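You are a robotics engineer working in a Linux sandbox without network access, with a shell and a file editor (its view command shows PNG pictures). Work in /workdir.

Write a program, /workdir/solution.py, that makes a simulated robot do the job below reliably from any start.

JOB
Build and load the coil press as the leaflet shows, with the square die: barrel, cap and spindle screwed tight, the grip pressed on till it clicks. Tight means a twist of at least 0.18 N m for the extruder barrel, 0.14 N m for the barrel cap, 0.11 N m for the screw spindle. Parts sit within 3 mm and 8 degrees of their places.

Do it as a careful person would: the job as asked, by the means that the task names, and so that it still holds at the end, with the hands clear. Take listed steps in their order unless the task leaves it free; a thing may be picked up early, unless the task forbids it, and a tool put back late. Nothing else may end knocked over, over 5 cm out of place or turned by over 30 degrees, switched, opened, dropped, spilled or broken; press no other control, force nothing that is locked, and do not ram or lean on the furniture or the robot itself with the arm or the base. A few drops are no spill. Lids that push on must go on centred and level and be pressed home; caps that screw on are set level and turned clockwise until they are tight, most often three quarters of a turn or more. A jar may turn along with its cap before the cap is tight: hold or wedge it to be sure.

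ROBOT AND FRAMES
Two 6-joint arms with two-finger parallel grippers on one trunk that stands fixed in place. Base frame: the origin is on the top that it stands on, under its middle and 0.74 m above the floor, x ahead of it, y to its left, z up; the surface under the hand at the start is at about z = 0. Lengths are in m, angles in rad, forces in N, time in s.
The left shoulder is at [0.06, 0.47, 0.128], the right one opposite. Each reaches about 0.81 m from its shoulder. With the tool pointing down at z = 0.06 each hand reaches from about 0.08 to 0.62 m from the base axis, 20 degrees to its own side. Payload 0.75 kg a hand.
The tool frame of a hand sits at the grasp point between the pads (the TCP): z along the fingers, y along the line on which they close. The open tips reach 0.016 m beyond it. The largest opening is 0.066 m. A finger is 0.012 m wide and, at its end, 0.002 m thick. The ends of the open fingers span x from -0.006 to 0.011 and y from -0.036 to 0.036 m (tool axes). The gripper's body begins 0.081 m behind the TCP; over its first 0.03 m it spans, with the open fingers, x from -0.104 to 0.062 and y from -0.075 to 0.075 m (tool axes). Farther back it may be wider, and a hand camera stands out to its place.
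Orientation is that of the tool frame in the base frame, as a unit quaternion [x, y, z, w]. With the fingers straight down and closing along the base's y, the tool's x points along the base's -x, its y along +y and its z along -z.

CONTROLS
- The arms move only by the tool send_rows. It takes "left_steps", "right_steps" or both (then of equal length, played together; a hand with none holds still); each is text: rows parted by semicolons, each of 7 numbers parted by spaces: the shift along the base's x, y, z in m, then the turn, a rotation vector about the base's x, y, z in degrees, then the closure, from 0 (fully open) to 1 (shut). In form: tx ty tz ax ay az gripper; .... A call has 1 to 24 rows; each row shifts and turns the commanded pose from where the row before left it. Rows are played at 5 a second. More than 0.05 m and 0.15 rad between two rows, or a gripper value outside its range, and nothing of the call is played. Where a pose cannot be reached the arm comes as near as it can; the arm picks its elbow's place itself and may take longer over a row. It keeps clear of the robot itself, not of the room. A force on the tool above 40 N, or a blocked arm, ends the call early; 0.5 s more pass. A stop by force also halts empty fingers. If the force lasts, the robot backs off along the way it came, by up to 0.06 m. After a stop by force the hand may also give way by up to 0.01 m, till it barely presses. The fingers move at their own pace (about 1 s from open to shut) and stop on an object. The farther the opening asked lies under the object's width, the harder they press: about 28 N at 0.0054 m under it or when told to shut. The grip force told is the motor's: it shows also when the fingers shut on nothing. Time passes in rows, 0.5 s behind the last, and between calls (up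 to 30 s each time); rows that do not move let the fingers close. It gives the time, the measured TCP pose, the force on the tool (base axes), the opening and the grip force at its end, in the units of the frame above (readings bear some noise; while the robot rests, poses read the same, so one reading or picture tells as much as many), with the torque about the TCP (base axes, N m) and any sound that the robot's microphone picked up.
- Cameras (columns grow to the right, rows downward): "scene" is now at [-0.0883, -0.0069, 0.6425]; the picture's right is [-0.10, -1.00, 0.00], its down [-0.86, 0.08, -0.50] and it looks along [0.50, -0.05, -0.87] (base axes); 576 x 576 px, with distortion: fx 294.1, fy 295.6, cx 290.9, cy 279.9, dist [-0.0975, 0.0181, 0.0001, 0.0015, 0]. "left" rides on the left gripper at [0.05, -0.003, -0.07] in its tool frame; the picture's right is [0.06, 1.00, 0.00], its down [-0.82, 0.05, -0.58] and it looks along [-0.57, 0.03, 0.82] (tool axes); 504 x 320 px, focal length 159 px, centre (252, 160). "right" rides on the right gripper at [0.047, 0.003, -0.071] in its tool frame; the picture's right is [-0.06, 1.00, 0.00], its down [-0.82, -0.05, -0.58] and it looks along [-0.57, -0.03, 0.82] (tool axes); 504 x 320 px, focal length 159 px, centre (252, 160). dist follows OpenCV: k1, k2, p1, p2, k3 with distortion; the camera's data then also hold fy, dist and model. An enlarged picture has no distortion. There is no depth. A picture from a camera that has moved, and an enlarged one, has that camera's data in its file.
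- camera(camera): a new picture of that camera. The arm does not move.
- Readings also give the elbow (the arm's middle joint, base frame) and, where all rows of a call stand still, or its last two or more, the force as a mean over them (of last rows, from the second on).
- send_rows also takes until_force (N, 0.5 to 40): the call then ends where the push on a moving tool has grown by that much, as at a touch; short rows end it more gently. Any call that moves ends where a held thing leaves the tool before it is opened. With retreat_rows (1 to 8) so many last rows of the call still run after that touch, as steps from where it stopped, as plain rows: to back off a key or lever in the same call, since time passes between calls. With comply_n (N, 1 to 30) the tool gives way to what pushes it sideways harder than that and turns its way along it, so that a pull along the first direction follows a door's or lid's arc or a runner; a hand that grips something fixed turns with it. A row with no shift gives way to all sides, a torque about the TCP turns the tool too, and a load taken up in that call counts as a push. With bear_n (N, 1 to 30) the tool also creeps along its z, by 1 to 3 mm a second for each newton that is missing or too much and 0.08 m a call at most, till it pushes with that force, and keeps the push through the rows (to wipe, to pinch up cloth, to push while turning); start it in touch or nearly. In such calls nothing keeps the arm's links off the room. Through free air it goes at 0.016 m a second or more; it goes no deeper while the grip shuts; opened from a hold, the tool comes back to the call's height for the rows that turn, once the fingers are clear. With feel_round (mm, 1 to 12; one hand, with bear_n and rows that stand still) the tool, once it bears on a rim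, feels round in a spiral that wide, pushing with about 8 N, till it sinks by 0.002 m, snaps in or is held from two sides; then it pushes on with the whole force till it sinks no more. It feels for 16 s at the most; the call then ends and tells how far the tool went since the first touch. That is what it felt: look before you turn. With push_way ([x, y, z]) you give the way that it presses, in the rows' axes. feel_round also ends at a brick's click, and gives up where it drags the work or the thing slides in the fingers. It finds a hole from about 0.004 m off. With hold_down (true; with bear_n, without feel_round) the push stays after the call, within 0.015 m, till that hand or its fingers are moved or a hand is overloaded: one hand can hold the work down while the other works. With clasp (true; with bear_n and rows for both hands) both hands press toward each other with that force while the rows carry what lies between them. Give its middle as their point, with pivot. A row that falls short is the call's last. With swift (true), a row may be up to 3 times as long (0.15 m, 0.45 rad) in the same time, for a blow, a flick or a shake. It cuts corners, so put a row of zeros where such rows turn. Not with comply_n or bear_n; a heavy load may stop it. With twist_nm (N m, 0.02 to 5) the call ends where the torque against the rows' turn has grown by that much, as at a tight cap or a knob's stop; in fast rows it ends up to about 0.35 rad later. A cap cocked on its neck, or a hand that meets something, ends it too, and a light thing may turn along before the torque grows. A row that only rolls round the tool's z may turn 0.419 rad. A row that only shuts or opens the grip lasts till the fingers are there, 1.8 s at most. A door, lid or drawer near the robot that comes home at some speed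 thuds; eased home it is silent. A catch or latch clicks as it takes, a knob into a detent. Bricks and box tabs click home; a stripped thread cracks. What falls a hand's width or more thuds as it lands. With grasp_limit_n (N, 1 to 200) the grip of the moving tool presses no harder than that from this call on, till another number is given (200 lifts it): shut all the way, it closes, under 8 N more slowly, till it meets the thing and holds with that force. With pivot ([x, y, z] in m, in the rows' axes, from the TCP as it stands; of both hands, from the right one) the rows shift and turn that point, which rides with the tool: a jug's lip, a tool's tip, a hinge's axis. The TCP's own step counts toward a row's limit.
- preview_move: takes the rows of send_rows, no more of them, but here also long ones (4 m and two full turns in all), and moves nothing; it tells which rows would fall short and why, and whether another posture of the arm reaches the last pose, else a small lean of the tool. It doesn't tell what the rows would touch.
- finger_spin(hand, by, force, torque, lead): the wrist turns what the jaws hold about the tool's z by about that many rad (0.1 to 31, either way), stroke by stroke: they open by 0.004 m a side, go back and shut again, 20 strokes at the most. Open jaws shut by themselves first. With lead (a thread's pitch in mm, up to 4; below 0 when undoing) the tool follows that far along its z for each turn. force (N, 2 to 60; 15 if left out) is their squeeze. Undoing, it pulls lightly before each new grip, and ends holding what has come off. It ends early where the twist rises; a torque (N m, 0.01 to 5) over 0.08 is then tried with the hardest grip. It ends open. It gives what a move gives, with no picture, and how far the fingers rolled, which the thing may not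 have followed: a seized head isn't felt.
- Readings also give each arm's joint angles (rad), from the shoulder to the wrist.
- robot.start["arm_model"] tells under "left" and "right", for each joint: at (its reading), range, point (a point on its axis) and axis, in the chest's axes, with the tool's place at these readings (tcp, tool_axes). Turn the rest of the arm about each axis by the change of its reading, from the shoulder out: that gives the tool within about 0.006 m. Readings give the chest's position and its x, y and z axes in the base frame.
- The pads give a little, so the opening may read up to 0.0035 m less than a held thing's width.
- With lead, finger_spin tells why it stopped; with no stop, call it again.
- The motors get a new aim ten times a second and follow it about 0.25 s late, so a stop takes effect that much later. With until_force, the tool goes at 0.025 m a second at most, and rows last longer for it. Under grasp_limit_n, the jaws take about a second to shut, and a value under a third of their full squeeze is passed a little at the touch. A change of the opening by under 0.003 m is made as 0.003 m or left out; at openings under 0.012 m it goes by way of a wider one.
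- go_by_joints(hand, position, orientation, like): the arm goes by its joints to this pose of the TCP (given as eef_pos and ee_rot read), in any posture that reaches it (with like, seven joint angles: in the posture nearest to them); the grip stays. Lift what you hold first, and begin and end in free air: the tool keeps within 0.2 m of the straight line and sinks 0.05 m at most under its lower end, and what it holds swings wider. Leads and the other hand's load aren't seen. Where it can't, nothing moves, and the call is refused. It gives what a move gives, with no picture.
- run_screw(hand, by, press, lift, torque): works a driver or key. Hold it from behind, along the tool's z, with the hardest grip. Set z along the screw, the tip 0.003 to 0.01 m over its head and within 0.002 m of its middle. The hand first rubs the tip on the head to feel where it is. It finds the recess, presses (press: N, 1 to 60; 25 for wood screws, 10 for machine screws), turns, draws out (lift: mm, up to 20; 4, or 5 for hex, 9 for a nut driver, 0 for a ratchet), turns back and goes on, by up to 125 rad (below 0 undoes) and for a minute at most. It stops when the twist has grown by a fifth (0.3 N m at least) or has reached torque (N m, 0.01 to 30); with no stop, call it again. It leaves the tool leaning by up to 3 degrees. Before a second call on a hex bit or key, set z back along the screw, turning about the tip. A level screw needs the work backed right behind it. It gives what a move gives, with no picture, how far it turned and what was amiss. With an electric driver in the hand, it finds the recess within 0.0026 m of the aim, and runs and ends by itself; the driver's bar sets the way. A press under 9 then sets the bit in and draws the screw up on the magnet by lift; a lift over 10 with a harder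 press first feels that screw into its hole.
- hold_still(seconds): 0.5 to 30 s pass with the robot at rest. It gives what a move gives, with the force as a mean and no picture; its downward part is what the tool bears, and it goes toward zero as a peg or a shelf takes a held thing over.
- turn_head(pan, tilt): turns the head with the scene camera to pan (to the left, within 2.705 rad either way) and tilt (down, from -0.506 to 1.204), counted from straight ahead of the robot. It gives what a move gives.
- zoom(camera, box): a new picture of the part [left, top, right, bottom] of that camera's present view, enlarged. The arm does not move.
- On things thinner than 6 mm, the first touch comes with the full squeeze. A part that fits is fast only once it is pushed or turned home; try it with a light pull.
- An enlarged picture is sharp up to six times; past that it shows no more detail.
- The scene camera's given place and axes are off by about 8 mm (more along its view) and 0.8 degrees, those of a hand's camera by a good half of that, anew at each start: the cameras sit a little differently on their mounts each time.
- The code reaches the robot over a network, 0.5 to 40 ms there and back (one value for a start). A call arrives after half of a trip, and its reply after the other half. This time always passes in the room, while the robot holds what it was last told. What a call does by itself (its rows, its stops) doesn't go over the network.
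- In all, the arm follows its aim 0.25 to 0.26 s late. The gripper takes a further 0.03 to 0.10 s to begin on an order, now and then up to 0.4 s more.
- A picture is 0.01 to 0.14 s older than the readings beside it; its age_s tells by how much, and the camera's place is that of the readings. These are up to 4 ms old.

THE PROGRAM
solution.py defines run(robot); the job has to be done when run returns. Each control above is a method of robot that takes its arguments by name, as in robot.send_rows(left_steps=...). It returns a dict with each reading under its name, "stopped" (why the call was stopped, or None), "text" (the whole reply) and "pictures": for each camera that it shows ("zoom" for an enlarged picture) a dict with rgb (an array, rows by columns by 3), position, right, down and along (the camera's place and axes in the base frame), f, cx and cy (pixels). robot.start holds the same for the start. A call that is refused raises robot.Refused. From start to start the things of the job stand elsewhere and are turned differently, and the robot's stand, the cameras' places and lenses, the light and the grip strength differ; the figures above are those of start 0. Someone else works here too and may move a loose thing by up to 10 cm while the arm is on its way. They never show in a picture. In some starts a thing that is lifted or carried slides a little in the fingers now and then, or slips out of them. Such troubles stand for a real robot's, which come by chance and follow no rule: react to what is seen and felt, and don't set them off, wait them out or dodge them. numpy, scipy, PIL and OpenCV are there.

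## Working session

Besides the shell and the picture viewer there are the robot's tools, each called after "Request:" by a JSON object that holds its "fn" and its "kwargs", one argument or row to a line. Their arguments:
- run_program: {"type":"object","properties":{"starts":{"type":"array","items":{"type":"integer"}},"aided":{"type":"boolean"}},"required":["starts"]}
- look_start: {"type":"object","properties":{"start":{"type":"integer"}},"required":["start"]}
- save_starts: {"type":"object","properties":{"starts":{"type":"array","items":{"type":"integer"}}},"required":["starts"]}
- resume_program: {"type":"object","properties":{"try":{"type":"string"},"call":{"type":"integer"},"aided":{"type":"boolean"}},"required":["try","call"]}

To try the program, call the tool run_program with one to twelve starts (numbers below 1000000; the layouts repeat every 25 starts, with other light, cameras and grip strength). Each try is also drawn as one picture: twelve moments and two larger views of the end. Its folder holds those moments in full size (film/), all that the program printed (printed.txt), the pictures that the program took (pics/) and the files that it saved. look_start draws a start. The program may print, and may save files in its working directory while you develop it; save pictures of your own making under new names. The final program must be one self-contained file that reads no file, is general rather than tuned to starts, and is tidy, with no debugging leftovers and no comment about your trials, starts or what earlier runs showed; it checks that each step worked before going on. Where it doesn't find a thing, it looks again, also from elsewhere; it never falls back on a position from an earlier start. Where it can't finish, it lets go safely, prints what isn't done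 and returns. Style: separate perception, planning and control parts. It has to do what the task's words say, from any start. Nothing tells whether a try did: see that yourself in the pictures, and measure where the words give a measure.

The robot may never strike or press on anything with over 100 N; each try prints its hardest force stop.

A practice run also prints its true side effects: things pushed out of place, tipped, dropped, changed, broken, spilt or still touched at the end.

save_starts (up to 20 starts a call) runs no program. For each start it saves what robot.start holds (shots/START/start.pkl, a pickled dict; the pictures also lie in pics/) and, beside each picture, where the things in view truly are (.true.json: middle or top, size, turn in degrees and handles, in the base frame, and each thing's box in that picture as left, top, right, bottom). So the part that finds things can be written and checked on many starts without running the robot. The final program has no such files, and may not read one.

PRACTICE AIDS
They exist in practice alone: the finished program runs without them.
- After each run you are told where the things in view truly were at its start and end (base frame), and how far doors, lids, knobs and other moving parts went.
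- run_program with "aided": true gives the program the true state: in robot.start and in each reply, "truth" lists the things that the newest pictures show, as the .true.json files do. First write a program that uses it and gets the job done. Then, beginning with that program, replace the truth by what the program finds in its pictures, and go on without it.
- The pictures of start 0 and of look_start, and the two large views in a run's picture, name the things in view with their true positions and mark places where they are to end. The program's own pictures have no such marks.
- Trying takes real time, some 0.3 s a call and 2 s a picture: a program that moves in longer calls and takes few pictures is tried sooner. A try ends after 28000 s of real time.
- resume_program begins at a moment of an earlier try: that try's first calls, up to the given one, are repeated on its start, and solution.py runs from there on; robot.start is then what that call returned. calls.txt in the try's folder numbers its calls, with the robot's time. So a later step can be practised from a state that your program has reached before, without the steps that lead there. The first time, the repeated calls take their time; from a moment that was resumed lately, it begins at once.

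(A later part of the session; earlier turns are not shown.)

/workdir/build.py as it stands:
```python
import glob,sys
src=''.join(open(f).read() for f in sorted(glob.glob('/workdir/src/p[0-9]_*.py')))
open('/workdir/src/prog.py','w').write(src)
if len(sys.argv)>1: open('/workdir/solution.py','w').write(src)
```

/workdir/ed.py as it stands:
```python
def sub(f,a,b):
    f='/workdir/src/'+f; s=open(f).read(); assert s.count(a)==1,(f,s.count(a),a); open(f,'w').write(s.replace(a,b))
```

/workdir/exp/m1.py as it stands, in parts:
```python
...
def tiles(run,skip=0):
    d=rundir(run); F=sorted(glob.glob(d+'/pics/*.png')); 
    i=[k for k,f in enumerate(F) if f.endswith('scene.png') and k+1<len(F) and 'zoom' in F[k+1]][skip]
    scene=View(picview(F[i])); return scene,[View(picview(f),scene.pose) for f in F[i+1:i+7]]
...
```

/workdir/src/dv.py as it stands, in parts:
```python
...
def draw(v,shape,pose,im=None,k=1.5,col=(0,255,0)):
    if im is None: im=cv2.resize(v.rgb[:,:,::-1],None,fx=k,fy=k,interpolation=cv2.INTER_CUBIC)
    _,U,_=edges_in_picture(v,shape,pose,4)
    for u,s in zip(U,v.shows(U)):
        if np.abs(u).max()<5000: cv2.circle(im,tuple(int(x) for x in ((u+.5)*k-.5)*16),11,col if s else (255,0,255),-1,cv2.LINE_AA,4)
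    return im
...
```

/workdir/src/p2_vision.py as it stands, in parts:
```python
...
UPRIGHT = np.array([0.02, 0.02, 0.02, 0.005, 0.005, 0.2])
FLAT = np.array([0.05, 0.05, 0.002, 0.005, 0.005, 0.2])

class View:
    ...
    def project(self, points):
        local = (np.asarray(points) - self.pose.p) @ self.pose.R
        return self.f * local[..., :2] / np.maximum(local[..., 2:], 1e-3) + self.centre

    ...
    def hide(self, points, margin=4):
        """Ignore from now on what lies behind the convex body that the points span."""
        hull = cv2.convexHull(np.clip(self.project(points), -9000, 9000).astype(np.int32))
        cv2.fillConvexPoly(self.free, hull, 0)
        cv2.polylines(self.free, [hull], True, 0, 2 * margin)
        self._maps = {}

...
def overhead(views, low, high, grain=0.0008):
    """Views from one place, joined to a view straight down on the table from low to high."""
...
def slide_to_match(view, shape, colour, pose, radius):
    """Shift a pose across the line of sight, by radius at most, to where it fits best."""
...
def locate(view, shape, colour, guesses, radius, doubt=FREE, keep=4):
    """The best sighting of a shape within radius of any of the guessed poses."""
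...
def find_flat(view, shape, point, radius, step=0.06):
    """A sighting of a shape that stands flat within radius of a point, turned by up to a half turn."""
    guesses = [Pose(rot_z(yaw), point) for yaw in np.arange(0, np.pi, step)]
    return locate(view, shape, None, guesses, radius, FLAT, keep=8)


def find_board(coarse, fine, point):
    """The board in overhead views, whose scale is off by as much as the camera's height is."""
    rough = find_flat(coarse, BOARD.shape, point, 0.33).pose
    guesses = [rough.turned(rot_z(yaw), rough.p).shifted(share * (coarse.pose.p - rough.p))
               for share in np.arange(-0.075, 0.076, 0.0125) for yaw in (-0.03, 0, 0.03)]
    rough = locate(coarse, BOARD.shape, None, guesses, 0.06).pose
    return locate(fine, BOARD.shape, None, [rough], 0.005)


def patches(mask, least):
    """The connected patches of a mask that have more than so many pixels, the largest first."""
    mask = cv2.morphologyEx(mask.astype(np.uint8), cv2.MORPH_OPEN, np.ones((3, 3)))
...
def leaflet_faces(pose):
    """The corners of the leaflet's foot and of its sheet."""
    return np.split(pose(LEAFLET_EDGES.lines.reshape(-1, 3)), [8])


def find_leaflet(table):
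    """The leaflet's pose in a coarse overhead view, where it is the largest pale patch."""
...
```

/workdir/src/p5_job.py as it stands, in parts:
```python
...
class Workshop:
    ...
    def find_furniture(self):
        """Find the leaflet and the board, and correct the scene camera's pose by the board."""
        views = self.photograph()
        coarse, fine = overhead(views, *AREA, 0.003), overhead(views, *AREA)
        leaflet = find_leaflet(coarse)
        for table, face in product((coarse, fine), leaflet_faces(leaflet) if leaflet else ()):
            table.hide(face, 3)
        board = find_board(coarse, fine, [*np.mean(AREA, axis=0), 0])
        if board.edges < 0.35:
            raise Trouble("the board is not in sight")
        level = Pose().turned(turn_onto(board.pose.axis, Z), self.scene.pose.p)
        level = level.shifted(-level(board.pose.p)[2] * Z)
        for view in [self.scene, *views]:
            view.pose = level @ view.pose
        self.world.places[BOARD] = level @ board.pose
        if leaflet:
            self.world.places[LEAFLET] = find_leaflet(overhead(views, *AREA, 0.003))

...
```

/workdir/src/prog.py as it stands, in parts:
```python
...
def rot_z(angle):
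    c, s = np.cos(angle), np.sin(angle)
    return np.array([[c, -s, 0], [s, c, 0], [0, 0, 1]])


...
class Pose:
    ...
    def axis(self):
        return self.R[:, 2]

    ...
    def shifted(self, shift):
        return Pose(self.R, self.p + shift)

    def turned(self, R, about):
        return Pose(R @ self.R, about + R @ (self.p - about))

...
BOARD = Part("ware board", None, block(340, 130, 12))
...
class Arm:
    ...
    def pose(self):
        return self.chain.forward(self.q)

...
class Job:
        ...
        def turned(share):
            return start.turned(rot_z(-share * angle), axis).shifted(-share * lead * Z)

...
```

```bash
cd /workdir; cat src/p6_build.py src/dw.py mk.sh tr.sh ed.py
```

```text
# ======================================================================================
# The job
# ======================================================================================

TRIMS = np.array([(0, 0), (2, 0), (-2, 0), (0, 1.3), (0, -1.3)]) / 1000    # ahead and aside


class Job:
    """Builds the press on its stand, one part after the other."""

    def __init__(self, shop):
        self.shop, self.world = shop, shop.world

    @property
    def stand(self):
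        return self.world.places[STAND]

    def build(self):
        for part in ORDER:
            self.install(part)
            self.world.built.append(part)
            self.world.move_press(self.stand)
            print(f"The {part.name} is in place.")

    def install(self, part):
        """Bring a part to its seat, taking up the work again wherever a trouble has left it."""
        on_press = False
        for _ in range(10):
            try:
                pose = None
                if not on_press:
                    pose = self.deliver(self.shop.fetch(part), part)
                    on_press = True
                if self.complete(part, pose if part.thread else None):
                    return
                on_press = False
            except Trouble as trouble:
                print(f"Trouble: {trouble}.")
                on_press = on_press or self.recover(part)
        raise Trouble(f"the {part.name} could not be built in")

    def recover(self, part):
        """After a trouble on the way; returns whether the part may have come down on the press."""
        for arm in self.shop.arms:
            try:
                if arm.part:
                    self.shop.check_load(arm)
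            except Trouble as trouble:
                print(f"Trouble: {trouble}.")
        lost = part not in self.world.places and not any(arm.part for arm in self.shop.arms)
        return lost and norm((self.shop.last_seen.get(part, Z) - self.stand.p)[:2]) < 0.04

    def find_press(self, arm, tool, level):
        """Measure the press afresh at a level over its foot, from near a tool pose."""
        shape, stand = self.world.press(), self.stand
        vantages = self.shop.planner(arm).vantages(tool, shape, stand, stand.at(level - 0.012)[2])
        for radius, vantage in zip((0.008, 0.03), vantages[::3]):
            self.shop.go(arm, vantage)
            seen = self.shop.sight(arm, STAND, [stand], radius, shape, UPRIGHT)
            if seen.edges > 0.45:
                return self.world.move_press(Pose(stand.R, seen.pose.at(level) - level * Z))
        if arm.part:
            self.shop.put_aside(arm)
        self.shop.survey()
        raise Trouble("the press was not where it had stood")

    def inspect(self, arm, part, guesses, radius, doubt=CLOSE):
        """A sighting of a part on the press, its pose given in the stand's frame."""
        height = self.stand.inv(guesses[0].p)[2]
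        below = [(other.shape, other.seat - height) for other in [STAND, *self.world.built]]
        seen = self.shop.sight(arm, part, guesses, radius, stacked([(part.shape, 0)], below), doubt)
        pose = max(ends(part, seen.pose), key=lambda end: end.axis[2])
        return replace(seen, pose=self.stand.inv @ pose)

    def line_up(self, arm, part):
        """Hold the part just over the press; returns the tool pose at which it enters."""
        planner = self.shop.planner(arm)
        way = arm.held.inv
        cost, target = planner.setting(part, way, planner.entries(part, way), first_turn(part))
        if cost == np.inf:
            self.shop.put_aside(arm)
            raise Trouble(f"the {part.name} sat awry in the fingers")
        self.find_press(arm, target @ way, part.entry)
        target = Pose(target.R, self.stand.at(part.entry))
        self.shop.go(arm, (target @ way).shifted(0.02 * Z))
        self.shop.check_load(arm)
        return arm.carrying(target, target @ way)

    def lead_in(self, arm, part, level, trim):
        """Dip the part's low edge in, slide it on until that touches, then set it level."""
        foot = level(arm.held.p)
        ahead = unit((level(PINCH) - foot) * [1, 1, 0]) if part is RING else heading(bearing(level))
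        if arm.chain.strain(level.turned(rot(part.tip * np.cross(Z, ahead)), foot)) == np.inf:
            ahead = -ahead
        aside = np.cross(Z, ahead)
        shift, slide = trim[0] * ahead + trim[1] * aside, 0.0025 * abs(np.sign(part.tip)) * ahead
        tilted = level.turned(rot(part.tip * aside), foot).shifted(shift)
        over, push = tilted.shifted(0.01 * Z - slide), -min(0.4 * part.squeeze, 3) * Z
        arm.line(over, 0.006)
        arm.settle(over, arm.held.p, 0.0008, 0.003, 0.03, tries=6)
        arm.line(tilted.shifted(-slide), 0.002, force=push)
        arm.line(tilted.shifted(-0.001 * Z + slide), 0.001, force=push)
        if part is RING:    # the finger inside it meets the boss, so it is let go a little aslant
            level = level.turned(rot(0.55 * part.tip * aside), foot).shifted(0.3 * slide)
        down = level.shifted(shift + 0.4 * slide - part.sink * Z)
        arm.line(down, 0.003, force=push / 2)
        if part.thread:
            arm.swing(down.shifted(-0.4 * slide), self.stand.p, -first_turn(part), force=push / 2)

    def deliver(self, arm, part):
        """Bring the held part into the press and let go; returns its pose in the stand's frame."""
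        for trim in TRIMS:
            self.lead_in(arm, part, self.line_up(arm, part), trim)
            seen = self.inspect(arm, part, [arm.load], 0.004, FREE)
            pose = seen.pose if seen.edges > 0.45 else self.stand.inv @ arm.load
            if is_hooked(pose) if part is RING else has_entered(part, pose):
                if part is GRIP and not any(arm.bear_down(force) for force in (20, 24, 28)):
                    break
                self.world.places[part] = self.stand @ pose
                self.shop.let_go(arm, part)
                return pose
            print(f"The {part.name} stayed on the rim.")
            if part.thread:
                arm.swing(arm.pose, self.stand.p, first_turn(part), force=Z)
            arm.line(arm.pose.shifted(0.025 * Z), 0.005)
            self.shop.check_load(arm)
        arm.line(arm.pose.shifted(0.03 * Z), 0.005)
        self.shop.put_aside(arm)
        raise Trouble(f"the {part.name} would not go in")

    def complete(self, part, pose):
        """Tighten and check a part that was left on the press; false if it has to be taken anew."""
        arm = self.shop.builder
        arm.open()
        pose = pose or self.examine(arm, part)
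        if pose and part.thread and has_entered(part, pose):
            pose = self.screw(arm, part, pose.p[2])
        if pose and is_seated(part, pose):
            return True
        print(f"The {part.name} is not in its seat.")
        self.world.places.pop(part, None)
        if pose:
            self.world.places[part] = self.stand @ pose
        return False

    def examine(self, arm, part):
        """The pose of a part in or on the press in the stand's frame, or None if it is not there."""
        planner, top = self.shop.planner(arm), self.stand.at(part.entry)
        if part in (RED_PLUG, WHITE_PLUG, PISTON):
            tools = planner.overviews(top)
        else:
            tools = planner.viewpoints(self.stand.at(part.seat + part.height / 2), (0.06, 0.1))
        heights = np.arange(part.seat, part.entry, 0.004) if part.thread or part is RING else [part.seat]
        for tool in distinct(arm.chain, tools, 2):
            self.shop.go(arm, tool)
            within = self.inspect(arm, part, [Pose(self.stand.R, self.stand.at(height))
                                              for height in heights], 0.003)
            if within.score > 0.55:
                return within.pose
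            upon = self.inspect(arm, part, attitudes(part, top + part.height / 2 * Z), 0.015, FREE)
            seen = max(within, upon, key=lambda seen: seen.score)
            if seen.sure or seen is within and seen.score > 0.45:
                return seen.pose
        return None

    def screw(self, arm, part, height):
        """Turn a part down stroke by stroke until it is tight; returns its pose on the stand."""
        thread, squeeze, drags = part.thread, part.thread.squeeze, []
        self.world.places[part] = Pose(p=self.stand.at(height))
        lean, first, angle = self.shop.planner(arm).stroke(part, self.world.places[part])
        way, lead = grasp(part, first, lean), thread.pitch * angle / (2 * np.pi)
        self.shop.go(arm, way.shifted(self.stand.at(height + part.height - part.hold + 0.02)))
        arm.line(way.shifted(self.stand.at(height)))
        pose, idle = self.gauge(arm, part, height), 0
        while idle < 3:
            height = pose.p[2]
            count = int(np.clip((height - part.seat) / lead, 2, 4))
            for done in range(count):
                start = way.shifted(self.stand.at(max(height - done * lead, part.seat)))
                drags.append(self.stroke(arm, part, start, angle, lead, squeeze, 1.5 + 2 * idle))
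            pose = self.gauge(arm, part, max(height - count * lead, part.seat))
            twist = np.mean(drags[-2:]) - np.median(drags[:5])
            stalled = height - pose.p[2] < 0.3 * count * lead
            if stalled and is_seated(part, pose):
                if twist > 1.15 * thread.tight or idle:
                    print(f"The {part.name} stopped turning under a twist of {twist:.2f} N m.")
                    break
                squeeze *= 1.2
            idle = idle + 1 if stalled else 0
        self.shop.let_go(arm, part)
        return pose

    def stroke(self, arm, part, start, angle, lead, squeeze, push):
        """Grip, turn clockwise, open and swing back; returns the mean torque against the turn."""
        def turned(share):
            return start.turned(rot_z(-share * angle), axis).shifted(-share * lead * Z)

        axis, torques = self.stand.p, []
        arm.settle(start, aside=0.002, height=0.0025, tilt=0.05, tries=3)
        arm.shut(squeeze)
        for done, share in ((0, 0.6), (0.6, 0.4)):
            arm.swing(turned(done), axis, -share * angle, share * lead, force=-push * Z)
            torques.append(arm.read("moment")[2])
        arm.open(min(part.width + 0.014, FULL_OPENING))
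        arm.swing(turned(1), axis, angle)
        return float(np.mean(torques))

    def gauge(self, arm, part, height):
        """Measure a screwed part between the open fingers, and keep the press's place up to date."""
        seen = self.inspect(arm, part, [Pose(p=self.stand.at(height + more))
                                        for more in (0, 0.002, -0.002)], 0.004)
        if seen.edges < 0.4:
            self.shop.let_go(arm, part)
            raise Trouble(f"the {part.name} is out of sight")
        drift = 0.6 * seen.pose.at(part.hold) * [1, 1, 0]
        self.world.move_press(self.stand @ Pose(p=drift))
        self.world.places[part] = Pose(p=self.stand.at(seen.pose.p[2]))
        return seen.pose.shifted(-drift)


def has_entered(part, pose):
    """Whether a part's whole foot, posed in the stand's frame, is past the rim that takes it."""
    radius = 0.005 if part in (SPINDLE, GRIP) else part.shape.bounds[1][0]
    highest = pose.p[2] + 0.5 * radius * np.sin(angle_between(pose.axis, Z))
    return highest < part.entry - (0.0005 if part is DIE else 0.0015) and norm(pose.p[:2]) < 0.008


def is_hooked(pose):
    """Whether the held ring, posed in the stand's frame, hangs round the boss with its far side."""
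    lowest = pose.p[2] - 0.023 * np.sin(angle_between(pose.axis, Z))
    return lowest < RING.entry - 0.001 and norm(pose.p[:2]) < 0.003


def is_seated(part, pose):
    """Whether a pose in the stand's frame is the part's place; the barrel pushes the ring home."""
    if part is RING:
        return has_entered(part, pose)
    if part in (RED_PLUG, WHITE_PLUG):
        return pose.p[2] < part.entry - part.height
    square = part is not DIE or abs(wrap(pose.yaw, np.pi / 2)) < np.radians(5)
    return (square and abs(pose.p[2] - part.seat) < 0.002 and norm(pose.p[:2]) < 0.003
            and angle_between(pose.axis, Z) < np.radians(6))


def retreat(shop):
    """Put down whatever is still held and take both hands out of the way."""
    for step, arm in product((shop.put_aside, shop.park), shop.arms):
        try:
            if arm.part or step == shop.park:
                step(arm)
        except Trouble as trouble:
            print(f"Trouble: {trouble}.")


def run(robot):
    shop = Workshop(robot)
    try:
        for pan in (0, 0.15, -0.15):
            try:
                shop.set_up(pan)
                break
            except Trouble as trouble:
                print(f"Trouble: {trouble}.")
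        else:
            raise Trouble("the work place could not be made out")
        Job(shop).build()
        print("The coil press is built and loaded.")
    except Trouble as trouble:
        missing = ", ".join(part.name for part in ORDER if part not in shop.world.built)
        print(f"Stopped: {trouble}. Not built in: {missing}.")
    retreat(shop)
"""Practice wrapper round prog: traces to a file, crops, checkpoints."""
from dv import *
import prog, copyreg, traceback, builtins
S=type('S',(),dict(n=0,crops=0,shop=None,truth={},wall={},t=0.,t0=time.time(),f=None,log=[]))
def say(*a):
    if S.f is None: S.f=open('trace.txt','a',buffering=1)
    builtins.print('#%d t%.0f'%(S.n,S.t),*a,file=S.f)
def pr(*a):
    say('>>',*a); builtins.print('#%d'%S.n,*a)
prog.print=pr
def tdict(r):
    t=r.get('truth')
    if t is None: return {}
    return {x['name']:x for x in (t['things'] if isinstance(t,dict) else t)}
_call=Link.__call__
def call(s,control,**k):
    w=time.time()
    try: r=_call(s,control,**k)
    finally: S.n+=1
    S.wall[control]=S.wall.get(control,np.zeros(3))+[1,time.time()-w,sum(v.count(';')+1 for a,v in k.items() if 'steps' in a)]
    S.t=r.get('t',S.t); S.truth.update(tdict(r)); S.fresh=tdict(r)
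    S.log.append((control,k,{a:b for a,b in r.items() if a not in('pictures','truth')}))
    if r.get('stopped'): say('STOP',r['stopped'][:160])
    if control=='send_rows':
        h=[l for l in r['text'].split('\n') if 'heard' in l or 'short' in l]
        if h: say('TEXT',h)
    return r
Link.__call__=call
STATIC={**{p.name:p for p in vars(prog).values() if isinstance(p,Part)},**{'rails '+k.name:p for k,p in RAILS.items()}}
def getpart(n): return STATIC[n]
def mkpart(d): return Part(**d)
def redpart(p):
    for k,v in STATIC.items():
        if v is p: return getpart,(k,)
    return mkpart,(dict(vars(p)),)
copyreg.pickle(Part,redpart)
def save(w,tag):
    r=w.link.robot; w.link.robot=None; w.calls=S.n
    pickle.dump(w,open('ck_%s.pkl'%tag,'wb')); w.link.robot=r; say('checkpoint',tag,'call',S.n)
def fix(w):
    h=w.cloths.shape; h.bounds[1][2]=.065; h.give=getattr(h,'give',.004)
def load(robot,path):
    w=pickle.load(open(path,'rb')); w.link.robot=robot; S.n=w.calls; S.shop=w; fix(w); return w
def trace(cls,name,f,before=None):
    o=getattr(cls,name)
    def g(s,*a,**k):
        if before: before(s,*a,**k)
        t=time.process_time(); r=o(s,*a,**k)
        if f: f(s,r,time.process_time()-t,*a,**k)
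        return r
    setattr(cls,name,g)
def mm(p): return '[%s]'%' '.join('%.1f'%(1000*v) for v in p)
def pp(P): return mm(P.p)+'(%.2f %.2f %.2f)'%tuple(P.axis)
def tr(name):
    t=getattr(S,'fresh',{}).get(name)
    if not t: return ''
    s=S.truth.get('extruder stand'); 
    rel=np.array(t['centre'])-[*s['centre'][:2],s['foot_top_z'][0]] if s and 'foot_top_z' in s else np.array(t['centre'])
    return 'TRUE mid-stand %s y%.0f t%.0f'%(mm(rel),t['yaw'],t['tilt'])
def keep(im,txt):
    os.makedirs('c',exist_ok=True)
    if im.shape[1]<504: im=cv2.copyMakeBorder(im,0,0,0,504-im.shape[1],0)
    cv2.putText(im,'%d #%d %s'%(S.crops,S.n,txt),(3,13),0,0.45,(0,255,255),1,cv2.LINE_AA); cv2.imwrite('c/%03d.jpg'%S.crops,im); S.crops+=1
_look=Arm.look
def look(s,*a,**k):
    S.view=_look(s,*a,**k); return S.view
Arm.look=look
def on_sight(s,r,t,arm,part,guesses,radius,shape=None,doubt=None):
    v=S.view; shape=shape or part.shape
    os.makedirs('v',exist_ok=True)
    pickle.dump(dict(jpg=cv2.imencode('.png',v.rgb)[1],f=v.f,centre=v.centre,pose=v.pose,free=np.packbits(v.free),part=part,guesses=guesses,radius=radius,shape=shape,doubt=doubt,result=r),open('v/%03d.pkl'%S.crops,'wb'))
    st=s.world.places[STAND]
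    say(' c%d'%S.crops,arm.hand[0],part.name[-12:],pp(r.pose),'e%.2f c%.2f s%.2f'%(r.edges,r.colour,r.score),'d',mm(part.middle(r.pose)-part.middle(guesses[0])),'%.1fs'%t,
        *(('mid-stand',mm(part.middle(r.pose)-st.p),tr(part.name)) if tr(part.name) else ()))
    keep(draw(v,shape,r.pose,k=320/v.rgb.shape[0]),'%s e%.2f c%.2f s%.2f'%(part.name,r.edges,r.colour,r.score))
trace(Workshop,'sight',on_sight)
def on_survey(s,r,t):
    for p,P in s.world.places.items():
        if p.name not in('cloths','camera mast','rails'): say('  place',p.name,pp(P),'yaw %.0f'%np.degrees(P.yaw))
    say('survey %.1fs'%t); v=S.table; im=v.rgb[:,:,::-1].copy(); im[v.free==0]=im[v.free==0]*.7
    for p,P in s.world.places.items():
        if p in ORDER+BYSTANDERS+[STAND,BOARD]: draw(v,p.shape,P,im,1)
    cv2.imwrite('survey%d.jpg'%S.n,im)
trace(Workshop,'survey',on_survey)
_over=prog.overhead
def over(*a,**k):
    S.table=_over(*a,**k); return S.table
prog.overhead=over
trace(Workshop,'calibrate',lambda s,r,t,arm: say('calibrated',arm.hand,np.degrees(arm.offsets),mm(arm.shift)))
trace(Workshop,'pick',lambda s,r,t,arm,part,c: say('picked held',pp(arm.held),'op',arm.opening),
      lambda s,arm,part,c: say('PICK',arm.hand[0],part.name,'cost %.1f lean %.0f tool'%(c.cost,np.degrees(np.arcsin(-c.grasp.R[2,0]))),np.round((c.source@c.grasp).axis,2),'->',pp(c.target)))
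trace(Workshop,'check_load',lambda s,r,t,arm: say('held',pp(arm.held),'op',arm.opening))
trace(Workshop,'lay_down',None,lambda s,arm,c: say('LAY',arm.hand[0],arm.part.name,pp(c.target)))
trace(Workshop,'search',None,lambda s,part: say('SEARCH',part.name))
trace(Workshop,'set_up',lambda s,r,t,pan: save(s,'setup'))
trace(Arm,'shut',lambda s,r,t,n: say('shut',n,'op %.1f F %.0f'%(s.opening*1000,s.read('finger_force'))) if not S.quiet else 0)
S.quiet=False
def on_follow(s,r,t,path,*a,**k):
    if S.lead and s.part:
        st=S.shop.world.places[STAND]; say('    foot',mm(s.load.p-st.p),'aim',mm((s.chain.forward(path[-1])@s.held).p-st.p),'tilt %.2f'%angle_between(s.load.axis,Z),'F',np.round(s.read('wrist_force')).astype(int))
S.lead=False
trace(Arm,'follow',on_follow)
def on_lead(s,r,t,arm,part,level,trim): say('led in',mm(arm.load.p-s.stand.p),'tilt %.2f'%angle_between(arm.load.axis,Z),'F',np.round(arm.read('wrist_force')),'op %.1f'%(arm.opening*1000))
trace(Job,'lead_in',on_lead,lambda s,arm,part,level,trim: say('LEAD',arm.hand[0],part.name,'lean %.0f'%np.degrees(angle_between(level.axis,-Z)),'stretch %.2f'%arm.chain.stretch(level),mm(trim)))
trace(Job,'lead_in',lambda *a: setattr(S,'lead',False),lambda *a: setattr(S,'lead',True))
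trace(Job,'inspect',lambda s,r,t,arm,part,*a,**k: say('  on press',pp(r.pose),'yaw %.0f'%np.degrees(r.pose.yaw)))
def b_stroke(*a): S.quiet=True
def on_stroke(s,r,t,arm,part,start,angle,lead,squeeze,push):
    S.quiet=False; L=[x[2] for x in S.log[-4:-2]]
    say('stroke %.0f deg N%.0f Mz'%(np.degrees(angle),squeeze),*['%.2f'%x[arm.hand+'_moment'][2] for x in L],'op %.1f F%.0f'%(L[0][arm.hand+'_opening']*1000,L[0][arm.hand+'_finger_force']))
trace(Job,'stroke',on_stroke,b_stroke)
trace(Job,'install',None,lambda s,part: (save(s.shop,str(ORDER.index(part))),say('=====',part.name,'wall %.0f'%(time.time()-S.t0))))
trace(Planner,'delivery',lambda s,r,t,part,src: say('  delivery',s.arm.hand[0],'cost %.1f %.1fs'%(r.cost,t)) if not S.quiet else 0)
_f=prog.ferrying
def ferry2(*a):
    t=time.process_time(); S.quiet=True; r=_f(*a); S.quiet=False; say('  ferry',a[2].hand,'%.1f s cost %.1f'%(time.process_time()-t,r.cost)); return r
prog.ferrying=ferry2
trace(Workshop,'__init__',lambda s,r,t,robot: setattr(S,'shop',s))
def guarded(f):
    try: f()
    except Exception:
        say(traceback.format_exc()); builtins.print(traceback.format_exc()[-900:])
    finally:
        say('end wall %.0f cpu %.0f'%(time.time()-S.t0,time.process_time()),S.wall); pickle.dump(({},S.log),open('log.pkl','wb'))
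def full(robot): guarded(lambda: prog.run(robot))
def resume(robot,path,upto=9):
    def go():
        w=load(robot,path); keep_all=list(ORDER); job=Job(w)
        try:
            for part in ORDER[len(w.world.built):upto]:
                job.install(part); w.world.built.append(part); w.world.move_press(job.stand); pr('The',part.name,'is in place.')
        except Trouble as e: pr('Stopped',e)
        save(w,'end')
        if upto==9: retreat(w)
    guarded(go)
#!/bin/bash
# mk.sh            -> dev wrapper for a full run;  mk.sh RUN TAG [upto] -> resume wrapper
cd /workdir; python build.py
if [ -z "$1" ]; then
printf "import sys; sys.path.insert(0,'/workdir/src')\nimport dw\ndef run(robot): dw.full(robot)\n" > solution.py
else
d=$(ls -d /workdir/runs/$1* | head -1)
printf "import sys; sys.path.insert(0,'/workdir/src')\nimport dw\ndef run(robot): dw.resume(robot,'$d/ck_$2.pkl',${3:-9})\n" > solution.py
basename $d; grep "checkpoint $2 " $d/trace.txt
fi
#!/bin/bash
# tr.sh RUNPREFIX from to [grep -v pattern]
d=$(ls -d /workdir/runs/$1* | head -1)
awk -F'[# ]' -v a=$2 -v b=$3 '$2>=a && $2<=b' $d/trace.txt | grep -v -E "${4:-zzzz}" | sed -E 's/ t[0-9]+ / /; s/ [0-9.]+s mid-stand/ m/; s/TRUE mid-stand/T/; s/-0\.00/0/g; s/0\.00/0/g; s/1\.00/1/g' | cut -c1-175
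def sub(f,a,b):
    f='/workdir/src/'+f; s=open(f).read(); assert s.count(a)==1,(f,s.count(a),a); open(f,'w').write(s.replace(a,b))
```

```bash
cd /workdir; cat exp/m1.py; echo ------; cat exp/m2.py; echo ------; cat exp/m3.py; echo -----; cat src/off.py; nproc; free -g; ls runs | tail -30
```

```text
import sys; sys.path.insert(0,'/workdir/src')
from off import *
def tiles(run,skip=0):
    d=rundir(run); F=sorted(glob.glob(d+'/pics/*.png')); 
    i=[k for k,f in enumerate(F) if f.endswith('scene.png') and k+1<len(F) and 'zoom' in F[k+1]][skip]
    scene=View(picview(F[i])); return scene,[View(picview(f),scene.pose) for f in F[i+1:i+7]]
if __name__=='__main__':
    scene,views=tiles('049_start103')
    coarse, fine = overhead(views, *AREA, 0.003), overhead(views, *AREA)
    leaflet = find_leaflet(coarse)
    for table, face in product((coarse, fine), leaflet_faces(leaflet) if leaflet else ()): table.hide(face, 3)
    board = find_flat(coarse, BOARD.shape, [*np.mean(AREA, axis=0), 0], 0.33); print(pp(board.pose),board.edges)
    b2 = locate(fine, BOARD.shape, None, [board.pose], 0.005); print(pp(b2.pose),b2.edges)
    im=fine.rgb[:,:,::-1].copy(); draw(fine,BOARD.shape,b2.pose,im,1); cv2.imwrite('view/a.png',cv2.resize(im,None,fx=.8,fy=.8,interpolation=cv2.INTER_AREA))
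------
import sys; sys.path.insert(0,'/workdir/exp')
from m1 import *
ims=[]
for run in ['049_start108','049_start100']:
    scene,views=tiles(run); t=time.time()
    coarse, fine = overhead(views, *AREA, 0.003), overhead(views, *AREA)
    leaflet = find_leaflet(coarse)
    for table, face in product((coarse, fine), leaflet_faces(leaflet) if leaflet else ()): table.hide(face, 3)
    b=find_board(coarse,fine,[*np.mean(AREA, axis=0), 0]); print(run,pp(b.pose),np.round(b.pose.axis,3),'%.2f %.1fs'%(b.edges,time.time()-t))
    im=fine.rgb[:,:,::-1].copy(); draw(fine,BOARD.shape,b.pose,im,1); x,y=fine.project(b.pose.p).astype(int); ims.append(im[y-220:y+220,x-520:x+520])
cv2.imwrite('view/a.png',np.vstack(ims))
------
import sys,re; sys.path.insert(0,'/workdir/src')
from off import *
def pairs(run):
    L=[l for l in open(rundir(run)+'/trace.txt') if re.search(r'  c\d+ ',l)]
    for a,b in zip(L,L[1:]):
        if ' stand [' in a and 'TRUE' in b and ' stand [' not in b:
            T=np.array([float(x) for x in re.search(r'TRUE mid-stand \[(.*?)\]',b).group(1).split()])/1000
            if norm(T[:2])<.012: yield int(re.search(r' c(\d+) ',a).group(1)),int(re.search(r' c(\d+) ',b).group(1)),T
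if __name__=='__main__':
  for run in ['049_start%d'%s for s in (100,101,103,108,110)]+['047_start0','047_start3','048_start0']:
    last=None;n=0
    for i,j,T in pairs(run):
        v,d=getview(run,i); w,e=getview(run,j); part=e['part']; n=n+1 if part is last else 0; last=part
        if n>1: continue
        mid=part.middle(e['result'].pose); rad=unit((mid-w.pose.p)*[1,1,0]); B=np.array([rad,np.cross(Z,rad),Z])
        def err(P): return B@(mid-(P.at(part.entry)-part.entry*Z)-T)
        free=locate(v,d['shape'],None,[d['result'].pose],0,np.array([.02,.02,.02,.03,.03,.2]))
        print(run[-3:],i,part.name[-9:],'dist %.0f elev %.0f'%(1000*norm(v.pose.p-mid*[1,1,0]-part.entry*Z-.012*Z),np.degrees(np.arcsin(unit(v.pose.p-mid*[1,1,0]-part.entry*Z-.012*Z)[2]))),'e%.2f'%d['result'].edges,mm(err(d['result'].pose)),'| free e%.2f'%free.edges,mm(err(free.pose)),np.round(B@free.pose.axis,3)[:2])
-----
"""Offline replay of saved views."""
from dw import *
def rundir(p): return sorted(glob.glob('/workdir/runs/%s*'%p))[0]
def getview(run,i):
    d=pickle.load(open(rundir(run)+'/v/%03d.pkl'%i,'rb')); rgb=cv2.imdecode(d['jpg'],1)
    v=View(dict(rgb=rgb,f=d['f'],cx=d['centre'][0]+.5,cy=d['centre'][1]+.5),d['pose']); v.free=np.unpackbits(d['free'])[:v.free.size].reshape(v.free.shape)
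    return v,d
def picview(f):
    j=json.load(open(f[:-4]+'.json')); j['rgb']=cv2.imread(f)[:,:,::-1].copy(); return j
2
               total        used        free      shared  buff/cache   available
Mem:               3           0           3           0           0           3
Swap:              0           0           0
031_start0
032_start0
033_start0
033_start10
033_start15
033_start17
033_start3
033_start8
034_start0
035_start0
036_start0
037_start0
038_start0
039_start0
040_start0
041_start0
042_start0
043_start0
044_start0
045_start0
046_start0
047_start0
047_start3
048_start0
049_start100
049_start101
049_start103
049_start108
049_start110
049_start115
```

```bash
cd /workdir; cat > exp/m2.py <<'E'
import sys; sys.path.insert(0,'/workdir/exp')
from m1 import *
def fb(coarse, fine, point):
    rough = find_flat(coarse, BOARD.shape, point, 0.33).pose
    guesses = [rough.turned(rot_z(yaw), rough.p).shifted(share * (coarse.pose.p - rough.p))
               for share in np.arange(-0.05, 0.051, 0.0125) for yaw in (-0.03, 0, 0.03)]
    D=np.array([.02,.02,.02,.0015,.0015,.2])
    out=[]
    slid = sorted((slide_to_match(coarse, BOARD.shape, None, g, 0.06) for g in guesses), key=lambda m:-m[0])
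    for sc,g in slid[:6]:
        r = locate(coarse, BOARD.shape, None, [g], 0, D)
        f = locate(fine, BOARD.shape, None, [r.pose], 0.005, np.array([.02,.02,.02,.006,.006,.2]))
        print('   %.2f'%sc,mm(g.p),mm(r.pose.p),'%.2f %.2f'%(r.edges,r.score),mm(f.pose.p),np.round(f.pose.axis[:2],3),'%.2f %.2f'%(f.edges,f.score)); out.append(f)
    return max(out,key=lambda s:s.score)
ims=[]
for run in sys.argv[1:]:
    scene,views=tiles(run); t=time.time()
    coarse, fine = overhead(views, *AREA, 0.003), overhead(views, *AREA)
    leaflet = find_leaflet(coarse)
    for table, face in product((coarse, fine), leaflet_faces(leaflet) if leaflet else ()): table.hide(face, 3)
    b=fb(coarse,fine,[*np.mean(AREA, axis=0), 0]); print(run,pp(b.pose),np.round(b.pose.axis,3),'%.2f %.1fs'%(b.edges,time.time()-t))
    im=fine.rgb[:,:,::-1].copy(); draw(fine,BOARD.shape,b.pose,im,1); x,y=fine.project(b.pose.p).astype(int); ims.append(im[y-220:y+220,x-520:x+520])
cv2.imwrite('view/a.png',np.vstack(ims[:2]))
E
python exp/m2.py 049_start108 049_start100 049_start103 049_start101 049_start110 049_start115
```

```text
   0.59 [189.3 -2.9 -1.4] [190.3 -2.2 -4.8] 0.72 0.59 [189.0 -8.2 -8.1] [ 0.01 -0.01] 0.54 0.54
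   0.57 [192.7 -2.9 -9.5] [190.3 -2.3 -4.9] 0.72 0.59 [189.0 -8.2 -8.1] [ 0.01 -0.01] 0.54 0.54
   0.57 [182.8 -5.8 6.6] [190.1 -2.4 -4.3] 0.72 0.60 [189.0 -8.2 -8.1] [ 0.01 -0.01] 0.54 0.54
   0.56 [183.3 -2.9 -1.4] [190.2 -2.2 -4.7] 0.72 0.59 [189.0 -8.2 -8.1] [ 0.01 -0.01] 0.54 0.54
   0.55 [183.9 -22.5 30.7] [180.0 -25.4 38.6] 0.74 0.63 [180.2 -34.1 41.7] [ 0.   -0.01] 0.55 0.45
   0.55 [179.9 -5.8 6.6] [190.2 -2.9 -4.7] 0.72 0.60 [189.0 -8.2 -8.1] [ 0.01 -0.01] 0.54 0.54
049_start108 [189.0 -8.2 -8.1](0.01 -0.01 1.00) [ 0.01 -0.01  1.  ] 0.54 2.9s
   0.56 [511.5 -64.0 1.5] [508.9 -66.3 4.0] 0.70 0.67 [520.9 -60.8 -6.6] [0.   0.01] 0.43 0.53
   0.55 [504.0 -66.1 9.5] [509.1 -66.6 3.8] 0.70 0.67 [520.9 -60.8 -6.6] [0.   0.01] 0.43 0.52
   0.51 [519.0 -64.8 -6.5] [509.3 -66.5 3.6] 0.70 0.67 [520.9 -60.8 -6.6] [0.   0.01] 0.43 0.52
   0.49 [493.6 -65.3 17.5] [508.8 -66.6 4.1] 0.70 0.67 [520.9 -60.8 -6.6] [0.   0.01] 0.43 0.52
   0.48 [511.5 -66.9 1.5] [508.7 -66.2 4.1] 0.70 0.67 [520.9 -60.8 -6.6] [0.   0.01] 0.43 0.52
   0.47 [504.0 -66.1 9.5] [509.1 -66.6 3.8] 0.70 0.67 [520.9 -60.8 -6.6] [0.   0.01] 0.43 0.52
049_start100 [520.9 -60.8 -6.6](0.00 0.01 1.00) [0.   0.01 1.  ] 0.43 2.8s
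   0.57 [508.1 -67.8 31.6] [511.7 -68.4 29.0] 0.55 0.56 [516.4 -66.6 24.3] [-0.01 -0.  ] 0.60 0.53
   0.56 [518.8 -71.5 23.6] [511.9 -68.4 28.8] 0.54 0.56 [516.6 -66.7 24.2] [-0.01 -0.  ] 0.60 0.53
   0.47 [505.2 -67.8 31.6] [511.6 -68.5 29.0] 0.55 0.57 [516.5 -66.7 24.2] [-0.01 -0.  ] 0.60 0.53
   0.47 [526.7 -72.4 15.6] [512.1 -68.4 28.6] 0.54 0.56 [516.6 -66.7 24.2] [-0.01 -0.  ] 0.60 0.53
   0.45 [518.8 -68.7 23.6] [511.9 -68.4 28.8] 0.54 0.56 [516.6 -66.7 24.1] [-0.01 -0.  ] 0.60 0.53
   0.44 [534.5 -58.7 7.5] [540.2 -57.5 5.6] 0.54 0.47 [524.2 -63.0 16.4] [-0.02  0.  ] 0.60 0.39
049_start103 [516.6 -66.7 24.2](-0.00 -0.00 1.00) [-0.01 -0.    1.  ] 0.60 2.7s
   0.62 [496.7 -90.7 -8.8] [497.8 -89.9 -9.7] 0.72 0.65 [499.9 -89.1 -11.0] [0.01 0.01] 0.72 0.74
   0.61 [489.5 -95.5 -0.8] [497.7 -90.0 -9.6] 0.72 0.65 [499.9 -89.1 -11.0] [0.01 0.01] 0.72 0.74
   0.61 [479.3 -97.3 7.3] [496.7 -89.2 -8.5] 0.70 0.61 [499.9 -89.1 -11.0] [0.01 0.01] 0.72 0.74
   0.60 [503.9 -91.8 -16.8] [498.3 -90.2 -10.1] 0.72 0.66 [499.9 -89.1 -11.0] [0.01 0.01] 0.72 0.74
   0.55 [496.7 -90.7 -8.8] [498.0 -90.1 -9.8] 0.72 0.66 [499.9 -89.1 -11.0] [0.01 0.01] 0.72 0.74
   0.55 [489.5 -98.5 -0.8] [497.6 -89.9 -9.5] 0.72 0.65 [499.9 -89.1 -11.0] [0.01 0.01] 0.72 0.74
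049_start101 [499.9 -89.1 -11.0](0.01 0.01 1.00) [0.01 0.01 1.  ] 0.72 2.7s
   0.67 [504.2 -79.2 -0.9] [504.8 -79.2 -1.7] 0.76 0.74 [513.3 -82.9 -11.6] [0.   0.01] 0.66 0.67
   0.64 [511.6 -83.2 -8.9] [504.9 -79.2 -1.8] 0.76 0.74 [513.3 -82.9 -11.6] [0.   0.01] 0.66 0.67
   0.63 [493.8 -75.3 7.1] [504.7 -79.2 -1.5] 0.76 0.74 [513.3 -82.9 -11.6] [0.   0.01] 0.66 0.67
   0.59 [501.2 -79.2 -0.9] [504.8 -79.2 -1.7] 0.76 0.74 [513.3 -82.9 -11.6] [0.   0.01] 0.66 0.67
   0.58 [519.0 -87.3 -17.0] [505.0 -79.2 -1.9] 0.76 0.74 [513.3 -82.9 -11.6] [0.   0.01] 0.66 0.67
   0.57 [508.6 -83.2 -8.9] [504.9 -79.2 -1.8] 0.76 0.74 [513.3 -82.9 -11.6] [0.   0.01] 0.66 0.67
049_start110 [513.3 -82.9 -11.6](0.00 0.01 1.00) [0.   0.01 1.  ] 0.66 2.8s
   0.55 [512.1 -78.5 10.9] [510.7 -75.9 13.9] 0.72 0.65 [512.8 -75.2 12.0] [-0.  0.] 0.57 0.51
   0.54 [519.7 -82.5 2.9] [510.9 -75.9 13.7] 0.71 0.65 [512.8 -75.2 12.0] [-0.  0.] 0.57 0.51
   0.54 [504.5 -74.6 18.9] [510.6 -75.9 14.1] 0.72 0.66 [512.7 -75.2 12.0] [-0.  0.] 0.57 0.51
   0.51 [515.1 -78.5 10.9] [510.7 -75.9 13.9] 0.72 0.65 [512.8 -75.2 12.0] [-0.  0.] 0.57 0.51
   0.48 [507.4 -77.5 18.9] [510.6 -75.9 14.0] 0.72 0.66 [512.8 -75.2 12.0] [-0.  0.] 0.57 0.51
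   0.48 [522.7 -82.5 2.9] [510.9 -75.9 13.7] 0.71 0.65 [512.8 -75.2 12.0] [-0.  0.] 0.57 0.51
049_start115 [512.8 -75.2 12.0](-0.00 0.00 1.00) [-0.  0.  1.] 0.57 2.9s
```

```bash
cd /workdir; cat > /tmp/e.py <<'E'
from ed import sub
sub('p2_vision.py','''               for share in np.arange(-0.075, 0.076, 0.0125) for yaw in (-0.03, 0, 0.03)]
    rough = locate(coarse, BOARD.shape, None, guesses, 0.06).pose
    return locate(fine, BOARD.shape, None, [rough], 0.005)
''','''               for share in np.arange(-0.075, 0.076, 0.0125) for yaw in (-0.03, 0, 0.03)]
    slid = sorted((slide_to_match(coarse, BOARD.shape, None, guess, 0.06) for guess in guesses),
                  key=lambda match: -match[0])
    fits = [locate(coarse, BOARD.shape, None, [pose], 0, LEVEL).pose for _, pose in slid[:8]]
    return max((locate(fine, BOARD.shape, None, [pose], 0.005, UPRIGHT) for pose in fits),
               key=lambda seen: seen.score)
''')
sub('p2_vision.py','''FLAT = np.array''','''LEVEL = np.array([0.02, 0.02, 0.02, 0.0015, 0.0015, 0.2])
FLAT = np.array''')
sub('p5_job.py','if board.edges < 0.35:','if board.score < 0.25:')
E
PYTHONPATH=. python /tmp/e.py; python build.py; sed -i 's/b=fb(/b=find_board(/' exp/m2.py; python exp/m2.py 049_start108 049_start100 049_start103 049_start101 049_start110 049_start115; python exp/m3.py 2>&1 | cut -c1-150
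```

```text
049_start108 [189.0 -8.1 -8.2](0.01 -0.01 1.00) [ 0.01 -0.01  1.  ] 0.54 3.6s
049_start100 [520.8 -60.9 -6.5](0.00 0.01 1.00) [0.   0.01 1.  ] 0.43 3.4s
049_start103 [516.5 -66.7 24.2](-0.00 -0.00 1.00) [-0.01 -0.    1.  ] 0.60 3.2s
049_start101 [499.9 -89.2 -11.0](0.01 0.01 1.00) [0.01 0.01 1.  ] 0.72 3.3s
049_start110 [513.2 -83.0 -11.5](0.00 0.01 1.00) [0.   0.01 1.  ] 0.65 3.4s
049_start115 [512.8 -75.1 12.0](-0.00 0.00 1.00) [-0.  0.  1.] 0.57 3.3s
100 17 ling ring dist 111 elev 36 e0.69 [-0.4 -0.1 0.4] | free e0.69 [-0.4 -0.1 0.4] [-0.01 -0.01]
101 17 ling ring dist 151 elev 44 e0.72 [-0.4 0.4 0.0] | free e0.72 [-0.4 0.4 0.0] [0. 0.]
101 21 ling ring dist 139 elev 48 e0.82 [-0.2 0.8 -0.5] | free e0.82 [-0.2 0.8 -0.5] [0. 0.]
103 17 ling ring dist 133 elev 46 e0.71 [-0.4 0.4 0.3] | free e0.72 [-0.4 0.4 0.4] [-0.01  0.01]
103 21 ling ring dist 150 elev 47 e0.66 [-0.5 -0.0 0.3] | free e0.67 [-0.5 -0.0 0.4] [-0.01  0.  ]
103 28 quare die dist 132 elev 49 e0.69 [-0.8 0.3 -0.7] | free e0.69 [-0.8 0.3 -0.6] [-0.01 -0.  ]
103 32 quare die dist 131 elev 48 e0.72 [-0.4 0.2 0.1] | free e0.73 [-0.4 0.2 0.1] [-0.01 -0.  ]
103 72 er barrel dist 169 elev 27 e0.73 [-1.6 0.1 -0.3] | free e0.76 [-1.4 0.0 -0.6] [-0.02  0.  ]
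103 89 clay plug dist 159 elev 37 e0.67 [-2.5 0.8 -0.3] | free e0.66 [-0.1 0.7 -1.2] [-0.03  0.  ]
108 17 ling ring dist 114 elev 70 e0.67 [-0.2 0.1 -0.2] | free e0.67 [-0.2 0.2 -0.2] [ 0. -0.]
108 26 quare die dist 118 elev 72 e0.70 [0.3 -0.6 0.1] | free e0.70 [0.3 -0.6 0.1] [0.01 0.  ]
108 30 quare die dist 122 elev 69 e0.70 [0.3 0.2 0.5] | free e0.71 [0.3 0.2 0.5] [0.01 0.01]
108 111 er barrel dist 158 elev 23 e0.72 [0.4 0.2 2.0] | free e0.76 [0.4 0.2 2.2] [0.01 0.  ]
110 17 ling ring dist 170 elev 48 e0.75 [0.3 -0.1 -0.5] | free e0.75 [0.3 -0.1 -0.5] [0.01 0.  ]
110 21 ling ring dist 134 elev 47 e0.78 [0.6 -0.3 0.3] | free e0.78 [0.6 -0.3 0.2] [0.01 0.  ]
rt0 17 ling ring dist 112 elev 36 e0.79 [0.7 0.2 0.8] | free e0.79 [0.7 0.2 0.7] [ 0.01 -0.  ]
rt0 24 quare die dist 111 elev 41 e0.79 [-0.6 -0.3 -0.3] | free e0.79 [-0.6 -0.3 -0.4] [0.01 0.  ]
rt0 28 quare die dist 132 elev 54 e0.75 [0.2 -0.4 0.8] | free e0.76 [0.3 -0.4 0.7] [ 0.01 -0.  ]
rt0 35 er barrel dist 150 elev 31 e0.81 [-1.1 -0.0 -0.6] | free e0.82 [-1.1 -0.0 -0.5] [ 0.01 -0.  ]
rt0 48 clay plug dist 173 elev 19 e0.72 [1.6 -1.2 1.0] | free e0.74 [0.9 -1.0 1.3] [ 0.01 -0.  ]
rt0 55 clay plug dist 85 elev -4 e0.76 [-1.5 -0.3 5.1] | free e0.78 [5.4 0.2 1.3] [-0.03 -0.  ]
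rt0 59 clay plug dist 88 elev -7 e0.61 [-8.6 -0.3 8.6] | free e0.73 [-0.3 0.2 1.6] [ 0.01 -0.01]
rt0 75 er piston dist 174 elev 24 e0.75 [-0.8 0.2 -0.4] | free e0.77 [-1.2 -0.1 -0.2] [0.01 0.  ]
rt0 82 arrel cap dist 169 elev 20 e0.77 [-0.8 0.9 -0.7] | free e0.78 [-1.2 0.8 -0.6] [ 0.01 -0.  ]
rt3 17 ling ring dist 112 elev 42 e0.77 [-1.1 -0.9 0.0] | free e0.78 [-1.1 -0.9 -0.0] [0.01 0.01]
rt3 24 quare die dist 135 elev 38 e0.75 [-0.1 0.2 -0.8] | free e0.75 [-0.1 0.2 -0.8] [0.01 0.  ]
rt0 11 w spindle dist 186 elev 35 e0.94 [-3.2 0.9 0.2] | free e0.94 [-3.2 0.9 0.2] [-0.  0.]
```

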